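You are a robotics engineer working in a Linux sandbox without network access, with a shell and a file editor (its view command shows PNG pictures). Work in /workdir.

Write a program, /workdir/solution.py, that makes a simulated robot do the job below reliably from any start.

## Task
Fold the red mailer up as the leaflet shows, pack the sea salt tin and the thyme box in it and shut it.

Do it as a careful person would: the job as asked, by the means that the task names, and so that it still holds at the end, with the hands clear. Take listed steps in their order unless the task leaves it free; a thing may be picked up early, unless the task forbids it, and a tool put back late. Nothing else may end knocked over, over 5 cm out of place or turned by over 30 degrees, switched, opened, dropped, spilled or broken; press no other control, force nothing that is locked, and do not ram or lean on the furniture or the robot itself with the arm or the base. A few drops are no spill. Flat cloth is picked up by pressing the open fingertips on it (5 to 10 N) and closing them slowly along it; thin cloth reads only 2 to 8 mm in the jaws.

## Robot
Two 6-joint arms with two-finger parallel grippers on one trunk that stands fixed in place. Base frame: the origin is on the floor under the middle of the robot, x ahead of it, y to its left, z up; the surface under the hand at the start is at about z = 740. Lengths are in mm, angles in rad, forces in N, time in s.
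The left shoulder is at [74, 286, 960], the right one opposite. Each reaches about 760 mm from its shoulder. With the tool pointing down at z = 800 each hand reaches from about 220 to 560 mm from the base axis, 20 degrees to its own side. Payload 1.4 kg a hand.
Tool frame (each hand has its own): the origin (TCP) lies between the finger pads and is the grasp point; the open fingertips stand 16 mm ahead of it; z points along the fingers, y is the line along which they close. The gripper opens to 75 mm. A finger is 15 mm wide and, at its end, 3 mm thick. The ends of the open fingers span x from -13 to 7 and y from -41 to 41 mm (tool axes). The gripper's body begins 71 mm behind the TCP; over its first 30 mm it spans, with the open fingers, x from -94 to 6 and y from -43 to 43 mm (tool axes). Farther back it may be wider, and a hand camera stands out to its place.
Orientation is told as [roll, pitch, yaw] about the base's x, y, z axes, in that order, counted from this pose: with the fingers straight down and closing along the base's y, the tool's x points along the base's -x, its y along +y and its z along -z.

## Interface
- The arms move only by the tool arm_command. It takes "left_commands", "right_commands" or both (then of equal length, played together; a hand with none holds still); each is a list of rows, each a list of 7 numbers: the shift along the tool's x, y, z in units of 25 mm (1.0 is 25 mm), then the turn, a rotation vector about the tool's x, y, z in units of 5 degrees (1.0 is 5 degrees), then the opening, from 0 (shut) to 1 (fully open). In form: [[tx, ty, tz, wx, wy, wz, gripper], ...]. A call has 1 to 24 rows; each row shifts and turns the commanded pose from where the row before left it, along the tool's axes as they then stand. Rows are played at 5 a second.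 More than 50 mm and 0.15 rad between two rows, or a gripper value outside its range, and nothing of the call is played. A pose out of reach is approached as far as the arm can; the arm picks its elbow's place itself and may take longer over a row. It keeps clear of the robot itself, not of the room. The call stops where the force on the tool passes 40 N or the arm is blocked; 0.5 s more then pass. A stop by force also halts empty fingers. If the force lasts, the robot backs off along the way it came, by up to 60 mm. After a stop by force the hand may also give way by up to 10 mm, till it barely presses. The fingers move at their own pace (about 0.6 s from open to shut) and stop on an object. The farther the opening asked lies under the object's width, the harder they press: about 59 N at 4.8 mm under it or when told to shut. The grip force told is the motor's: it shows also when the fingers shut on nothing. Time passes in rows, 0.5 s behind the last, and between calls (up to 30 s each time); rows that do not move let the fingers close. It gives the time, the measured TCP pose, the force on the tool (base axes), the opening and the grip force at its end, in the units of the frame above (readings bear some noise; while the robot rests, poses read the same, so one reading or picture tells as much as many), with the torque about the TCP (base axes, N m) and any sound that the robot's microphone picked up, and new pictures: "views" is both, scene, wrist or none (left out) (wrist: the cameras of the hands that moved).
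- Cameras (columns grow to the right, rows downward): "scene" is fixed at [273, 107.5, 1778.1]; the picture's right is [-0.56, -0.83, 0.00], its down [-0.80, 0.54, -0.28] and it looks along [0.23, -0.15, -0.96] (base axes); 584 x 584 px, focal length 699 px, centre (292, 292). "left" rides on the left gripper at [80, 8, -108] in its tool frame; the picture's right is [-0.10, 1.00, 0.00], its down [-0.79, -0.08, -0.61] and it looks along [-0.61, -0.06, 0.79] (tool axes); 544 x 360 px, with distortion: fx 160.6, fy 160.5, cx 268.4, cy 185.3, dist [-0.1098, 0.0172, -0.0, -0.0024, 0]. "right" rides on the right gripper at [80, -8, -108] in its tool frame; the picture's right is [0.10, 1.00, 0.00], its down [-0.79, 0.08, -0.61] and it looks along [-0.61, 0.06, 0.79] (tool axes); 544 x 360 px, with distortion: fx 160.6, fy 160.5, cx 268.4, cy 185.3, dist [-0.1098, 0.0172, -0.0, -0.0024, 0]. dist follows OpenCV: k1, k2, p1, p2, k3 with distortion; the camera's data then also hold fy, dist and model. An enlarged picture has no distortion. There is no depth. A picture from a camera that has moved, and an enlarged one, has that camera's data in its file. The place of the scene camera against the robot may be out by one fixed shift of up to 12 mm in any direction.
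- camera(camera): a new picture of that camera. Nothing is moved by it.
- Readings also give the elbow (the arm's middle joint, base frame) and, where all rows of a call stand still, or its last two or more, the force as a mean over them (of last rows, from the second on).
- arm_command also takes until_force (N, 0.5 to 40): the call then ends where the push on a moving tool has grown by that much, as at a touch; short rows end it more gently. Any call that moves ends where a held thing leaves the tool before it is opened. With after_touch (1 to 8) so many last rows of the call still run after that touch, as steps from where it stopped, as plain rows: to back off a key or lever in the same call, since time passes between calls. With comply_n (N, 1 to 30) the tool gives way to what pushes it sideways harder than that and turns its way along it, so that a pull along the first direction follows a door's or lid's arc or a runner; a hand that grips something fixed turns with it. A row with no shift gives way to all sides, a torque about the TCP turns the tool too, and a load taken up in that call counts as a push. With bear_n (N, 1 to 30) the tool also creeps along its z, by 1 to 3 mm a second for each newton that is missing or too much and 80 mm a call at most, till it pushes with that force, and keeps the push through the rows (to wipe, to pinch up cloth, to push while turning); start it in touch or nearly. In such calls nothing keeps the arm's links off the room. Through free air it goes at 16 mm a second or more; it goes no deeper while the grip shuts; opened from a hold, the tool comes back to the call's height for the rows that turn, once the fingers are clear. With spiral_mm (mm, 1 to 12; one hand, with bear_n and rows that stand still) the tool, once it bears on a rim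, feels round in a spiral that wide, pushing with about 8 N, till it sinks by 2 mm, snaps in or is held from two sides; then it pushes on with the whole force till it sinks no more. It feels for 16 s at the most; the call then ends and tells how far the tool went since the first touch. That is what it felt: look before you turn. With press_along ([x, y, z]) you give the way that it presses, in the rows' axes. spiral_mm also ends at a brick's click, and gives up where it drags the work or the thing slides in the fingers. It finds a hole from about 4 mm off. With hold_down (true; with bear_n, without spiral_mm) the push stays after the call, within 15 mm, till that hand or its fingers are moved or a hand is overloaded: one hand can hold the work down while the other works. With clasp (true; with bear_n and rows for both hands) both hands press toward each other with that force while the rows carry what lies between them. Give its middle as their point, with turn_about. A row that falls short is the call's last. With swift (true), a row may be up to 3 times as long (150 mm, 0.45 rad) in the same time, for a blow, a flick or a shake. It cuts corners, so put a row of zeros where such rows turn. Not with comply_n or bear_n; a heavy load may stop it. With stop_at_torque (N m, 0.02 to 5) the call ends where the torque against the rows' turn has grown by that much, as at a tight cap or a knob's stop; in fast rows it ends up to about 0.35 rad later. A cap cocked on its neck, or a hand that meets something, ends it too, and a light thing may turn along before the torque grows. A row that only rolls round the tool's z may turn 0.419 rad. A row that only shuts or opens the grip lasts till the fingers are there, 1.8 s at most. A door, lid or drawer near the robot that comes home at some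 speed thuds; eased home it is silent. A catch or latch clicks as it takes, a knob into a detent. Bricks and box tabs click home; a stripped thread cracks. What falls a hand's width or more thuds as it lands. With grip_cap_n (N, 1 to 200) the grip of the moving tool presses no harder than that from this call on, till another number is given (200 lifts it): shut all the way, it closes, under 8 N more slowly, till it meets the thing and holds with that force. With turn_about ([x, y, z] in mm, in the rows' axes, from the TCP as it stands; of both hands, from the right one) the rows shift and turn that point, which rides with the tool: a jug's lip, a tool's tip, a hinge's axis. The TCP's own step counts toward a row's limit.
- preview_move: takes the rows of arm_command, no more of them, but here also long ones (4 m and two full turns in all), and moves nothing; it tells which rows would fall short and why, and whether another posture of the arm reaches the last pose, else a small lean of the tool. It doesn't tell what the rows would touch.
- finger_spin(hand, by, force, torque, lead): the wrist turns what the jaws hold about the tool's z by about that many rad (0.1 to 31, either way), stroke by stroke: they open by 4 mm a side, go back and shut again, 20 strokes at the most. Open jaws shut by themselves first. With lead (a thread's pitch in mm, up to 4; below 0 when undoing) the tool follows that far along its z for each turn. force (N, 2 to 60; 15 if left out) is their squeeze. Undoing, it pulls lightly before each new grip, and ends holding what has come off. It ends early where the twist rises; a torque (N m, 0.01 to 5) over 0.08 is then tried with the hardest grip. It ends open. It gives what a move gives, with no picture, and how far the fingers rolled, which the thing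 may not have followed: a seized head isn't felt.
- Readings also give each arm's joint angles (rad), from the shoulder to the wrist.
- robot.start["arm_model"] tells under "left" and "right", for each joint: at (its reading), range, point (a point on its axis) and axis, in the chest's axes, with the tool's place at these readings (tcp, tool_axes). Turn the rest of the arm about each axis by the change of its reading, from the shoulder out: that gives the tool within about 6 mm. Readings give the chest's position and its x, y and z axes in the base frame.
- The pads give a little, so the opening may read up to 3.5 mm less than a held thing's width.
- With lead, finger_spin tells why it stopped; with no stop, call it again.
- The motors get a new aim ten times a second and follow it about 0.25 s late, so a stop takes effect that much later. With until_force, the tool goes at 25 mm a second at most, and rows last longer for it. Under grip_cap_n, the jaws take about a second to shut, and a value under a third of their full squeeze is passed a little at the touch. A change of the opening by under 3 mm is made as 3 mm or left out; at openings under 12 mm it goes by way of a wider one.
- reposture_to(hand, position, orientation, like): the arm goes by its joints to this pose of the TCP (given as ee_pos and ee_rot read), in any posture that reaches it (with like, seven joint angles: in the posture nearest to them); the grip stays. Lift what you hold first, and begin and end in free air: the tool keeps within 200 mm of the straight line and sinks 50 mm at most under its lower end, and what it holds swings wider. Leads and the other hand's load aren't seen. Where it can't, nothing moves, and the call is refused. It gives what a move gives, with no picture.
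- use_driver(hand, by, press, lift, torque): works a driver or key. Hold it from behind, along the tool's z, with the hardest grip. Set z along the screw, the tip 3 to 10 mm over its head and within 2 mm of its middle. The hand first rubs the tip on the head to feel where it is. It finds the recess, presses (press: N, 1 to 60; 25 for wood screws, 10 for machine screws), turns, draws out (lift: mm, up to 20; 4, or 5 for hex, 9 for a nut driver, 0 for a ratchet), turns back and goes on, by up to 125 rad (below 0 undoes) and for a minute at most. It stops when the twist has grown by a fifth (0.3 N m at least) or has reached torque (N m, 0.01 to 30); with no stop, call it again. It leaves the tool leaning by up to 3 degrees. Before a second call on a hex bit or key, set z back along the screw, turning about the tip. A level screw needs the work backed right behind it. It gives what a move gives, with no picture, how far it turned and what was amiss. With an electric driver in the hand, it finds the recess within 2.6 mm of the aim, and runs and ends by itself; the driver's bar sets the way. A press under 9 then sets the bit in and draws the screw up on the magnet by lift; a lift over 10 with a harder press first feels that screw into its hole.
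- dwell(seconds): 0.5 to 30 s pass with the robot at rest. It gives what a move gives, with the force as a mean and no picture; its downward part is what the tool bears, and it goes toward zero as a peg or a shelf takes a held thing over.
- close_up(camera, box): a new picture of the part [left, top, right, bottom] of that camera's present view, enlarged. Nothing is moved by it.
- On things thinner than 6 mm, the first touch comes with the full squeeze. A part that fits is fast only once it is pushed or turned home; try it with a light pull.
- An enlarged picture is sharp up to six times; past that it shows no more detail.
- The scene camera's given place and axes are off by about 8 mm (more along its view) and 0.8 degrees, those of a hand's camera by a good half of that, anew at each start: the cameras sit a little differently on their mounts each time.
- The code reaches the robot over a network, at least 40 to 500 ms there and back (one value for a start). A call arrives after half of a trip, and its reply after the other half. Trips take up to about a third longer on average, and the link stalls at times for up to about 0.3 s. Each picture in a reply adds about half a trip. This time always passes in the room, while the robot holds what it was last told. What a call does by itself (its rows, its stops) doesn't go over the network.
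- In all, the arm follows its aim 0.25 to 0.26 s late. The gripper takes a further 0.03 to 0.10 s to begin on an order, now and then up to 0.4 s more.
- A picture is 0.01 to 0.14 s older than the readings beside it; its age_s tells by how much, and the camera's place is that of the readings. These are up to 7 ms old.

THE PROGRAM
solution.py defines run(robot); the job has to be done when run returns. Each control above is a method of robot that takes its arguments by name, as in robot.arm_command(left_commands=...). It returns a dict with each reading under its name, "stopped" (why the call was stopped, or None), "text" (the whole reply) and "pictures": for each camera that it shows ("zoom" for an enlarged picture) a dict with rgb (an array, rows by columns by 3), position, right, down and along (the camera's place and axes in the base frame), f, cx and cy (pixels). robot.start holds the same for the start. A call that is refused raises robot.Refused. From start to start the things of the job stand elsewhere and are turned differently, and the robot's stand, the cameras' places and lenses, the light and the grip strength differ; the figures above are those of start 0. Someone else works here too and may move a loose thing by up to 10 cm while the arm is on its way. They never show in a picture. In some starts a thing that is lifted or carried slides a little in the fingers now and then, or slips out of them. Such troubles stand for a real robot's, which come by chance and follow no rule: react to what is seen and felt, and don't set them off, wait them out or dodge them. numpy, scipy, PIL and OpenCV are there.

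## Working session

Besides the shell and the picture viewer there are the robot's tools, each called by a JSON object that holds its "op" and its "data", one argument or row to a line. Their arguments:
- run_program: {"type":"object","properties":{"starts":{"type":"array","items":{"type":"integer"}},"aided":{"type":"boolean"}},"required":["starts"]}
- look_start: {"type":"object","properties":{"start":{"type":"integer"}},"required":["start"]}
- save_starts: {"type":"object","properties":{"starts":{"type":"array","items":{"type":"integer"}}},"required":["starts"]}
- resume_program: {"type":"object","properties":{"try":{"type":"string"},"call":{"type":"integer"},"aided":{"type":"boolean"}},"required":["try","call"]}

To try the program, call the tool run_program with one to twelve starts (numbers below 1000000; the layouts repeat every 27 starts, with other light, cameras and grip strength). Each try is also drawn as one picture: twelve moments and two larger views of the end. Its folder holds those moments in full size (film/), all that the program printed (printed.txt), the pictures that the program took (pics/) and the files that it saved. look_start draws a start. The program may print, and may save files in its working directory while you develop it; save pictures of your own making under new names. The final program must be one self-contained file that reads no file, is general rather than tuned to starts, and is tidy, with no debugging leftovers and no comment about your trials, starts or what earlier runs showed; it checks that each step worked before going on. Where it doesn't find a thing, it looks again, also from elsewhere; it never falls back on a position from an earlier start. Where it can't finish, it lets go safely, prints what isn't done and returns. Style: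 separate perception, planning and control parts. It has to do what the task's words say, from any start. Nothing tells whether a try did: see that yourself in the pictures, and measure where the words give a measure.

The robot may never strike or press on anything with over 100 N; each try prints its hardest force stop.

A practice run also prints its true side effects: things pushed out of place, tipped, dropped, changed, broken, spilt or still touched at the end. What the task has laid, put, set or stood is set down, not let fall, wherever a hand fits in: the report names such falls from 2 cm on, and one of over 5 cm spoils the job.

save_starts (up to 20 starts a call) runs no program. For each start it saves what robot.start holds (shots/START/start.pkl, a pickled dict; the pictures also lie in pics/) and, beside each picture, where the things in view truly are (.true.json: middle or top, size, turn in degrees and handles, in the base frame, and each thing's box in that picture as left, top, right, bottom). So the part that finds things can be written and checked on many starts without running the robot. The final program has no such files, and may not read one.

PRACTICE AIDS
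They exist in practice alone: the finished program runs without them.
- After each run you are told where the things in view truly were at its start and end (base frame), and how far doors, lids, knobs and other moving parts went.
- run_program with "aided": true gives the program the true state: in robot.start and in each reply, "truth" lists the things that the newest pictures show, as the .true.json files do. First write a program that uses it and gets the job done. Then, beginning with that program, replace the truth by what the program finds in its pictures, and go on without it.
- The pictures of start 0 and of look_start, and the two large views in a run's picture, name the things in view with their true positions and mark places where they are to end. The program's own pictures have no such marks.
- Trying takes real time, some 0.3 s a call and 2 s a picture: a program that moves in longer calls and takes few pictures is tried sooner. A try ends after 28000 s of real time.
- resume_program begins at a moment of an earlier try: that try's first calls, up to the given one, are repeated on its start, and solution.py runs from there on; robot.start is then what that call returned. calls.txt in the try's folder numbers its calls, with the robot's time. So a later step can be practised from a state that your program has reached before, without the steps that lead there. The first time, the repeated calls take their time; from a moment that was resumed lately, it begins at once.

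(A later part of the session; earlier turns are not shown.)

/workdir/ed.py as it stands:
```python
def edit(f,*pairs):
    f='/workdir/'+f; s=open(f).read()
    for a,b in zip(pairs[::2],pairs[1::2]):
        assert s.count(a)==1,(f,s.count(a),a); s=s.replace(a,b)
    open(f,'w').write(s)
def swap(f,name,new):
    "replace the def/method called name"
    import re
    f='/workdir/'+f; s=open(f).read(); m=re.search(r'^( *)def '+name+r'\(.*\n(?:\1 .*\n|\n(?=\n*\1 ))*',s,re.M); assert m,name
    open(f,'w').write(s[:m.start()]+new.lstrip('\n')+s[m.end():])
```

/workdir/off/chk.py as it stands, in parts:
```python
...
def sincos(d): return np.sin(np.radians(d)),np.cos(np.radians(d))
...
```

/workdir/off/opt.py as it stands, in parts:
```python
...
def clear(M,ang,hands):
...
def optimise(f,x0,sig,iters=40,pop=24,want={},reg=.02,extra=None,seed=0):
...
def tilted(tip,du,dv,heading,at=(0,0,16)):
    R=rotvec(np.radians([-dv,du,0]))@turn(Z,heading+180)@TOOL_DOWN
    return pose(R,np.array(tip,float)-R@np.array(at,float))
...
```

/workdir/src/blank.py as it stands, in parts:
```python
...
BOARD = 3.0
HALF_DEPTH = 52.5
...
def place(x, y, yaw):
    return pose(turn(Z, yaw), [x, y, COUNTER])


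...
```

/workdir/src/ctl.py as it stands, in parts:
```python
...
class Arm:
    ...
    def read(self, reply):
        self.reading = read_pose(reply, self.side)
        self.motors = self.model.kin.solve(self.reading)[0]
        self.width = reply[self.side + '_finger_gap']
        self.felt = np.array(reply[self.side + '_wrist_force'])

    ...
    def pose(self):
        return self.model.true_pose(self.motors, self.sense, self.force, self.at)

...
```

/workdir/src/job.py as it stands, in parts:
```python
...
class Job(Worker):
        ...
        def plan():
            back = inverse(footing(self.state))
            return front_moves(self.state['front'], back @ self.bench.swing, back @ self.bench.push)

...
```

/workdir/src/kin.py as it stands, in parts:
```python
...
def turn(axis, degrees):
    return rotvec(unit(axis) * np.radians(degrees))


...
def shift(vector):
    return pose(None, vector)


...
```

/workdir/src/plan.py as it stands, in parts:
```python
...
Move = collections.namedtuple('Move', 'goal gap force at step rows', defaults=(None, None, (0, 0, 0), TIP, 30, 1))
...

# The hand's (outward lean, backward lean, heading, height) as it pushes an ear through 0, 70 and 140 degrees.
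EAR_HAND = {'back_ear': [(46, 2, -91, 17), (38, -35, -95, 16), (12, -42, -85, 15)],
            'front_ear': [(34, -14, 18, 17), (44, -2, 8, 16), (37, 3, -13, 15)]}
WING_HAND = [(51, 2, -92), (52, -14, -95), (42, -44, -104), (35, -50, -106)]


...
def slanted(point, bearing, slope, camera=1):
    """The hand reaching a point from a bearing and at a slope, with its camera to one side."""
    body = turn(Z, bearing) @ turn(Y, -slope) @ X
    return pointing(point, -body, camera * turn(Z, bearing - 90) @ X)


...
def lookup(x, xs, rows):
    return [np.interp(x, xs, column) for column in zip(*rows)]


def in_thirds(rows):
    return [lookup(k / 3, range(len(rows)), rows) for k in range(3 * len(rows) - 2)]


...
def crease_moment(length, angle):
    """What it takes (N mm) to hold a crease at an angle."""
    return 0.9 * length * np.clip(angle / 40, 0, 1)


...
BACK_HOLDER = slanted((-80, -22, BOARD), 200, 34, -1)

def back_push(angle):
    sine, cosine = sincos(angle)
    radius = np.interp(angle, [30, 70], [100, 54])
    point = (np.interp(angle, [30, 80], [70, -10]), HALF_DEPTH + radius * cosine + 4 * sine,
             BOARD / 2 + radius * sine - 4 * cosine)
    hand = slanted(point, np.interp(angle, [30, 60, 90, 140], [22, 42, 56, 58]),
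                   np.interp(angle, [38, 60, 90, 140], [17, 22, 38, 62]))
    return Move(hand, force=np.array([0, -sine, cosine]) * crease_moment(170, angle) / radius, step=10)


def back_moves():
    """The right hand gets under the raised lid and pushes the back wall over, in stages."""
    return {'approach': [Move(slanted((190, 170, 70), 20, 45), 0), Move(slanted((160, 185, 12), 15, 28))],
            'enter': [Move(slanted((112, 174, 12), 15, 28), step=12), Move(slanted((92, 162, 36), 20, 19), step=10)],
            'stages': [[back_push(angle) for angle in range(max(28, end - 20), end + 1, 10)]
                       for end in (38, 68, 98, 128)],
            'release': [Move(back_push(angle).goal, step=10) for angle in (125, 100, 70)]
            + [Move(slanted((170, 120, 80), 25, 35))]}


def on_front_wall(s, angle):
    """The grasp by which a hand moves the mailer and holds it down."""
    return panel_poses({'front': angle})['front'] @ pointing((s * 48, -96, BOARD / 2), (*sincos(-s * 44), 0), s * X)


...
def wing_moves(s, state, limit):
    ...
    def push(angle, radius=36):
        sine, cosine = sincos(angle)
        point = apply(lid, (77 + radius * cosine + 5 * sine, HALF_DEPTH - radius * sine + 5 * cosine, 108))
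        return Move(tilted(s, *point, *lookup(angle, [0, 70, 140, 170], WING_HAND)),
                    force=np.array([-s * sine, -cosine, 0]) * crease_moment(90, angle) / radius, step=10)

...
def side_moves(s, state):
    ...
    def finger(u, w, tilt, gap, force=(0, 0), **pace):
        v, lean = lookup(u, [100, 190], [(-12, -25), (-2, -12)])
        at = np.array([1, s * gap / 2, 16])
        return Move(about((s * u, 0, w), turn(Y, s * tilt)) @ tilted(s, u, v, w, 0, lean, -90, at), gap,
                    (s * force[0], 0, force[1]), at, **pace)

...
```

```bash
cd /workdir && cat > off/po.py <<'E'
exec(open('/workdir/off/opt.py').read())
for _f in 'arm see see2 plan'.split(): exec(compile(open(f'/workdir/src/{_f}.py').read(),_f,'exec'))
def line(M,ang,hands,W=dict(room=25,tab=12,plate=15,body=14,fing=3,arms=40)):
    return ' '.join('%s%s=%.0f:%s'%(*k,v[0],v[1] if not isinstance(v[1],tuple) else v[1][0]) for k,v in clear(M,ang,hands).items() if v[0]<W[k[0]])
E
cat > off/t17.py <<'E'
exec(open('/workdir/off/po.py').read())
M=place(375,10,-126); base={'front':83,('inner',1):20,('inner',-1):20}
print('back now')
for a in range(28,150,10): print(a,line(M,{**base,'back':a},{1:(back_push(a).goal,0,['back','lid']),-1:(BACK_HOLDER,0,[])}))
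M=place(400,0,-90)
EAR={'back_ear':[(38,5,-150,17),(20,-38,-140,16),(30,-44,-122,16),(8,-45,-92,15)]}
for s in (1,-1):
  for bk in (80,90):
    print('ear',s,bk)
    def push(angle,radius=34):
        sine,cosine=sincos(angle); *leans,h=lookup(angle,[0,50,100,160],EAR['back_ear'])
        return tilted(s,85+radius*cosine+5*sine,55-radius*sine+5*cosine,h,*leans)
    ang={**base,'front':89,'back':bk,('wing',s):-12,('front_ear',s):-8}
    H=(on_front_wall(-s,89.5),3,['front'])
    st=push(-45,42)
    for o in ((40,0,78),(40,0,40),(40,0,8),(20,0,4),(0,0,0)): print(o,line(M,{**ang,('back_ear',s):-20},{s:(shift((s*o[0],o[1],o[2]))@st,0,[]),-s:H}))
    for a in range(-20,165,20): print(a,line(M,{**ang,('back_ear',s):a},{s:(push(a),0,[('back_ear',s)]),-s:H}))
E
python3 off/t17.py
```

```text
back now
28 fingR=-4:wing bodyR=-2:wing fingL=1:outer bodyL=-11:inner
38 fingR=-12:wing bodyR=-11:wing fingL=1:outer bodyL=-11:inner
48 fingR=-3:wing bodyR=-11:wing fingL=1:outer bodyL=-11:inner
58 bodyR=-7:lid fingL=1:outer bodyL=-11:inner
68 bodyR=-8:wing fingL=1:outer bodyL=-11:inner
78 bodyR=-8:wing fingL=1:outer bodyL=-11:inner
88 bodyR=3:wing fingL=1:outer bodyL=-11:inner
98 bodyR=13:wing fingL=1:outer bodyL=-11:inner
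108 fingL=1:outer bodyL=-11:inner
118 fingL=1:outer bodyL=-11:inner
128 fingL=1:outer bodyL=-11:inner
138 fingL=1:outer bodyL=-11:inner
148 fingL=-8:wing bodyL=-11:inner
ear 1 80
(40, 0, 78) 
(40, 0, 40) 
(40, 0, 8) 
(20, 0, 4) 
(0, 0, 0) bodyR=10:wing
-20 bodyR=9:inner
0 bodyR=8:inner
20 bodyR=7:wing
40 bodyR=12:inner
60 
80 bodyR=14:top
100 bodyR=11:front_ear
120 bodyR=9:front_ear
140 bodyR=13:front_ear
160 bodyR=11:lid
ear 1 90
(40, 0, 78) 
(40, 0, 40) 
(40, 0, 8) 
(20, 0, 4) 
(0, 0, 0) bodyR=9:wing
-20 bodyR=9:inner
0 bodyR=8:inner
20 bodyR=5:wing
40 bodyR=12:wing
60 
80 bodyR=14:top
100 bodyR=11:front_ear
120 bodyR=6:wing
140 fingR=1:wing bodyR=-1:lid
160 fingR=-4:lid bodyR=-5:lid
ear -1 80
(40, 0, 78) 
(40, 0, 40) 
(40, 0, 8) 
(20, 0, 4) 
(0, 0, 0) bodyL=10:wing
-20 bodyL=9:inner
0 bodyL=8:inner
20 bodyL=7:wing
40 bodyL=12:inner
60 
80 bodyL=13:outer
100 bodyL=11:front_ear
120 bodyL=9:front_ear
140 bodyL=13:front_ear
160 bodyL=11:lid
ear -1 90
(40, 0, 78) 
(40, 0, 40) 
(40, 0, 8) 
(20, 0, 4) 
(0, 0, 0) bodyL=9:wing
-20 bodyL=9:inner
0 bodyL=8:inner
20 bodyL=5:wing
40 bodyL=12:wing
60 
80 bodyL=13:outer
100 bodyL=11:front_ear
120 bodyL=6:wing
140 fingL=1:wing bodyL=-1:lid
160 fingL=-4:lid bodyL=-5:lid
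```

```bash
cd /workdir && cat > off/t18.py <<'E'
exec(open('/workdir/off/po.py').read())
base={'front':83,('inner',1):20}
def bp(angle,u,radius,bearing,slope,roll=0):
    sine,cosine=sincos(angle)
    point=np.array((u,HALF_DEPTH+radius*cosine+4*sine,BOARD/2+radius*sine-4*cosine))
    return slanted(point,bearing,slope)@pose(turn(Z,roll))
for a,u,r,b,sl in((20,112,120,15,25),(35,105,120,20,17),(50,100,120,30,15),(70,95,115,42,20),(90,60,85,56,30),(110,10,58,58,42),(130,-10,54,58,55),(145,-10,54,58,62)):
    print(a,u,r)
    optimise(lambda x:[(M,{**base,'back':a},{1:(bp(a,u,r,*x),0,['tip'])}) for M in(place(375,35,-126),place(362,-30,-126),place(400,20,-126))],[b,sl],[10,8],iters=12,pop=16,want=dict(room=30,body=16,fing=6,tab=15,plate=20))
E
python3 off/t18.py
```

```text
20 112 120
cost 0.00 [15, 25]
35 105 120
cost 0.01 [18, 23]
50 100 120
cost 0.00 [29, 19]
70 95 115
cost 0.00 [42, 20]
90 60 85
cost 0.00 [56, 30]
110 10 58
cost 0.00 [58, 42]
130 -10 54
cost 0.00 [58, 55]
145 -10 54
cost 0.00 [58, 62]
```

```bash
cd /workdir && python3 - <<'E'
from ed import *
swap('src/plan.py','back_push','''
def back_push(angle):
    sine, cosine = sincos(angle)
    u, radius, bearing, slope = lookup(angle, BACK_HAND)
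    point = (u, HALF_DEPTH + radius * cosine + 4 * sine, BOARD / 2 + radius * sine - 4 * cosine)
    return Move(slanted(point, bearing, slope), force=np.array([0, -sine, cosine]) * crease_moment(170, angle) / radius,
                step=10)
''')
swap('src/plan.py','back_moves','''
def back_moves():
    """The right hand gets under the raised lid and pushes the back wall over, in stages."""
    return {'approach': [Move(slanted((190, 170, 70), 20, 45), 0), Move(slanted((160, 185, 12), 15, 28))],
            'enter': [Move(slanted((112, 174, 12), 15, 28), step=12)],
            'stages': [[back_push(angle) for angle in range(end - 20, end + 1, 10)] for end in (40, 70, 100, 130)],
            'release': [Move(back_push(angle).goal, step=10) for angle in (125, 105, 85, 65)]
            + [Move(slanted((180, 130, 100), 25, 35))]}
''')
swap('src/plan.py','lookup','''
def lookup(x, table):
    """The row of a table {x: row} at any x."""
    return [np.interp(x, list(table), column) for column in zip(*table.values())]
''')
edit('src/plan.py','lookup(k / 3, range(len(rows)), rows)','lookup(k / 3, dict(enumerate(rows)))',
'''# The hand's (outward lean, backward lean, heading, height) as it pushes an ear through 0, 70 and 140 degrees.
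EAR_HAND = {'back_ear': [(46, 2, -91, 17), (38, -35, -95, 16), (12, -42, -85, 15)],
            'front_ear': [(34, -14, 18, 17), (44, -2, 8, 16), (37, 3, -13, 15)]}
WING_HAND = [(51, 2, -92), (52, -14, -95), (42, -44, -104), (35, -50, -106)]
''','''# By the back wall's angle: where the fingertip pushes (u, distance from the crease), its bearing and its slope.
BACK_HAND = {20: (102, 120, 15, 25), 35: (94, 120, 20, 20), 50: (88, 118, 32, 18), 70: (84, 112, 45, 20),
             90: (55, 85, 56, 30), 110: (5, 56, 58, 42), 125: (-10, 54, 58, 53), 145: (-10, 54, 58, 62)}

# By a flap's angle: the outward lean, backward lean and heading of the hand that pushes it.
EAR_HAND = {'back_ear': {0: (38, 5, -150), 50: (20, -38, -140), 100: (30, -44, -122), 160: (10, -48, -94)},
            'front_ear': {0: (34, -14, 18), 70: (44, -2, 8), 140: (37, 3, -13)}}
WING_HAND = {0: (51, 2, -92), 70: (52, -14, -95), 140: (42, -44, -104), 170: (35, -50, -106)}
''','lookup(angle, [0, 70, 140, 170], WING_HAND)','lookup(angle, WING_HAND)',
'lookup(u, [100, 190], [(-12, -25), (-2, -12)])','lookup(u, {100: (-12, -25), 190: (-2, -12)})')
E
cat > off/t17.py <<'E'
exec(open('/workdir/off/po.py').read())
M=place(375,10,-126); base={'front':83,('inner',1):20}
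for a in range(20,150,10): print(a,line(M,{**base,'back':a},{1:(back_push(a).goal,0,[])}))
M=place(400,0,-90); s=1
def push(angle,leans,radius=34,h=15):
    sine,cosine=sincos(angle)
    return tilted(s,85+radius*cosine+5*sine,55-radius*sine+5*cosine,h,*leans)
for a in (-20,20,60,100,130,158):
    x0=lookup(a,EAR_HAND['back_ear']); print(a,np.round(x0))
    optimise(lambda x:[(M,{**base,'front':89,'back':bk,('wing',1):w,('front_ear',1):-8,('back_ear',1):a},{1:(push(a,x),0,[('back_ear',1)]),-1:(on_front_wall(-1,89.5),3,['front'])}) for bk,w,M in((88,-5,place(400,-30,-90)),(84,2,place(418,30,-90)))],x0,[8,6,15],iters=12,pop=16,want=dict(room=30,body=16,fing=6,tab=15,plate=20,arms=45))
E
python3 off/t17.py
```

```text
20 fingR=-4:wing
30 fingR=-2:wing
40 fingR=-1:wing
50 fingR=1:wing
60 fingR=2:wing
70 
80 fingR=2:wing
90 
100 
110 fingR=2:back
120 fingR=2:back
130 
140 
-20 [  38.    5. -150.]
cost 0.02 [35, 1, -124]
20 [  31.  -12. -146.]
cost 0.04 [30, 2, -142]
60 [  22.  -39. -136.]
cost 0.02 [17, -42, -140]
   0 bodyR=14:front_ear
   1 bodyR=14:front_ear
100 [  30.  -44. -122.]
cost 0.35 [18, -45, -102]
   0 bodyR=10:wing tabR=14:
   1 bodyR=13:wing tabR=14:
130 [  20.  -46. -108.]
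cost 0.55 [8, -46, -86]
   0 bodyR=9:lid
   1 bodyR=11:wing
158 [ 11. -48. -95.]
cost 2.13 [3, -48, -93]
   0 fingR=5:lid bodyR=3:lid tabR=11: arms=35:
   1 bodyR=9:lid tabR=11: arms=33:
```

```bash
cd /workdir && cat > off/t17.py <<'E'
exec(open('/workdir/off/po.py').read())
base={'front':83,('inner',1):20}; s=1
def push(angle,leans,radius=34,h=15):
    sine,cosine=sincos(angle)
    return tilted(s,85+radius*cosine+5*sine,55-radius*sine+5*cosine,h,*leans)
for T in ({20:(32,0,-140),60:(18,-42,-140),100:(20,-45,-108),135:(8,-46,-90)},{10:(34,0,-145),45:(24,-34,-150),70:(18,-44,-135),100:(20,-45,-108),135:(8,-46,-90)}):
  for a in range(-20,160,10):
    print(a,' || '.join(line(M,{**base,'front':89,'back':bk,('wing',1):w,('front_ear',1):-8,('back_ear',1):a},{1:(push(a,lookup(a,T)),0,[('back_ear',1)]),-1:(on_front_wall(-1,89.5),3,['front'])}) for bk,w,M in((88,-5,place(400,-30,-90)),(84,2,place(418,30,-90)))))
E
python3 off/t17.py
```

```text
-20 bodyR=6:wing || bodyR=9:wing
-10 bodyR=12:wing || bodyR=12:inner
0 bodyR=13:inner || bodyR=13:inner
10 bodyR=13:inner || bodyR=13:inner
20 bodyR=13:inner || bodyR=13:inner
30 bodyR=-4:wing || bodyR=-4:wing
40 bodyR=4:wing || bodyR=5:wing
50 bodyR=10:wing || bodyR=11:wing
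60  || 
70 bodyR=14:front_ear || bodyR=14:front_ear
80 bodyR=9:wing || bodyR=9:wing
90 bodyR=7:wing || bodyR=9:wing
100 bodyR=8:wing || bodyR=12:wing
110 bodyR=8:wing || bodyR=11:front_ear
120 bodyR=9:lid || bodyR=12:front_ear
130 bodyR=8:lid || bodyR=11:wing
140 bodyR=7:lid || bodyR=9:wing
150 bodyR=3:wing || bodyR=6:wing
-20 bodyR=5:wing || bodyR=7:wing
-10 bodyR=8:wing || bodyR=10:inner
0 bodyR=11:inner || bodyR=11:inner
10 bodyR=11:inner || bodyR=11:inner
20 bodyR=9:wing || bodyR=8:wing
30 bodyR=3:wing || bodyR=4:wing
40 bodyR=5:inner || bodyR=5:inner
50 bodyR=8:inner || bodyR=8:inner
60 bodyR=11:inner || bodyR=11:inner
70 bodyR=11:front_ear || bodyR=11:front_ear
80 bodyR=11:front_ear || bodyR=11:front_ear
90 bodyR=7:wing || bodyR=9:wing
100 bodyR=8:wing || bodyR=12:wing
110 bodyR=8:wing || bodyR=11:front_ear
120 bodyR=9:lid || bodyR=12:front_ear
130 bodyR=8:lid || bodyR=11:wing
140 bodyR=7:lid || bodyR=9:wing
150 bodyR=3:wing || bodyR=6:wing
```

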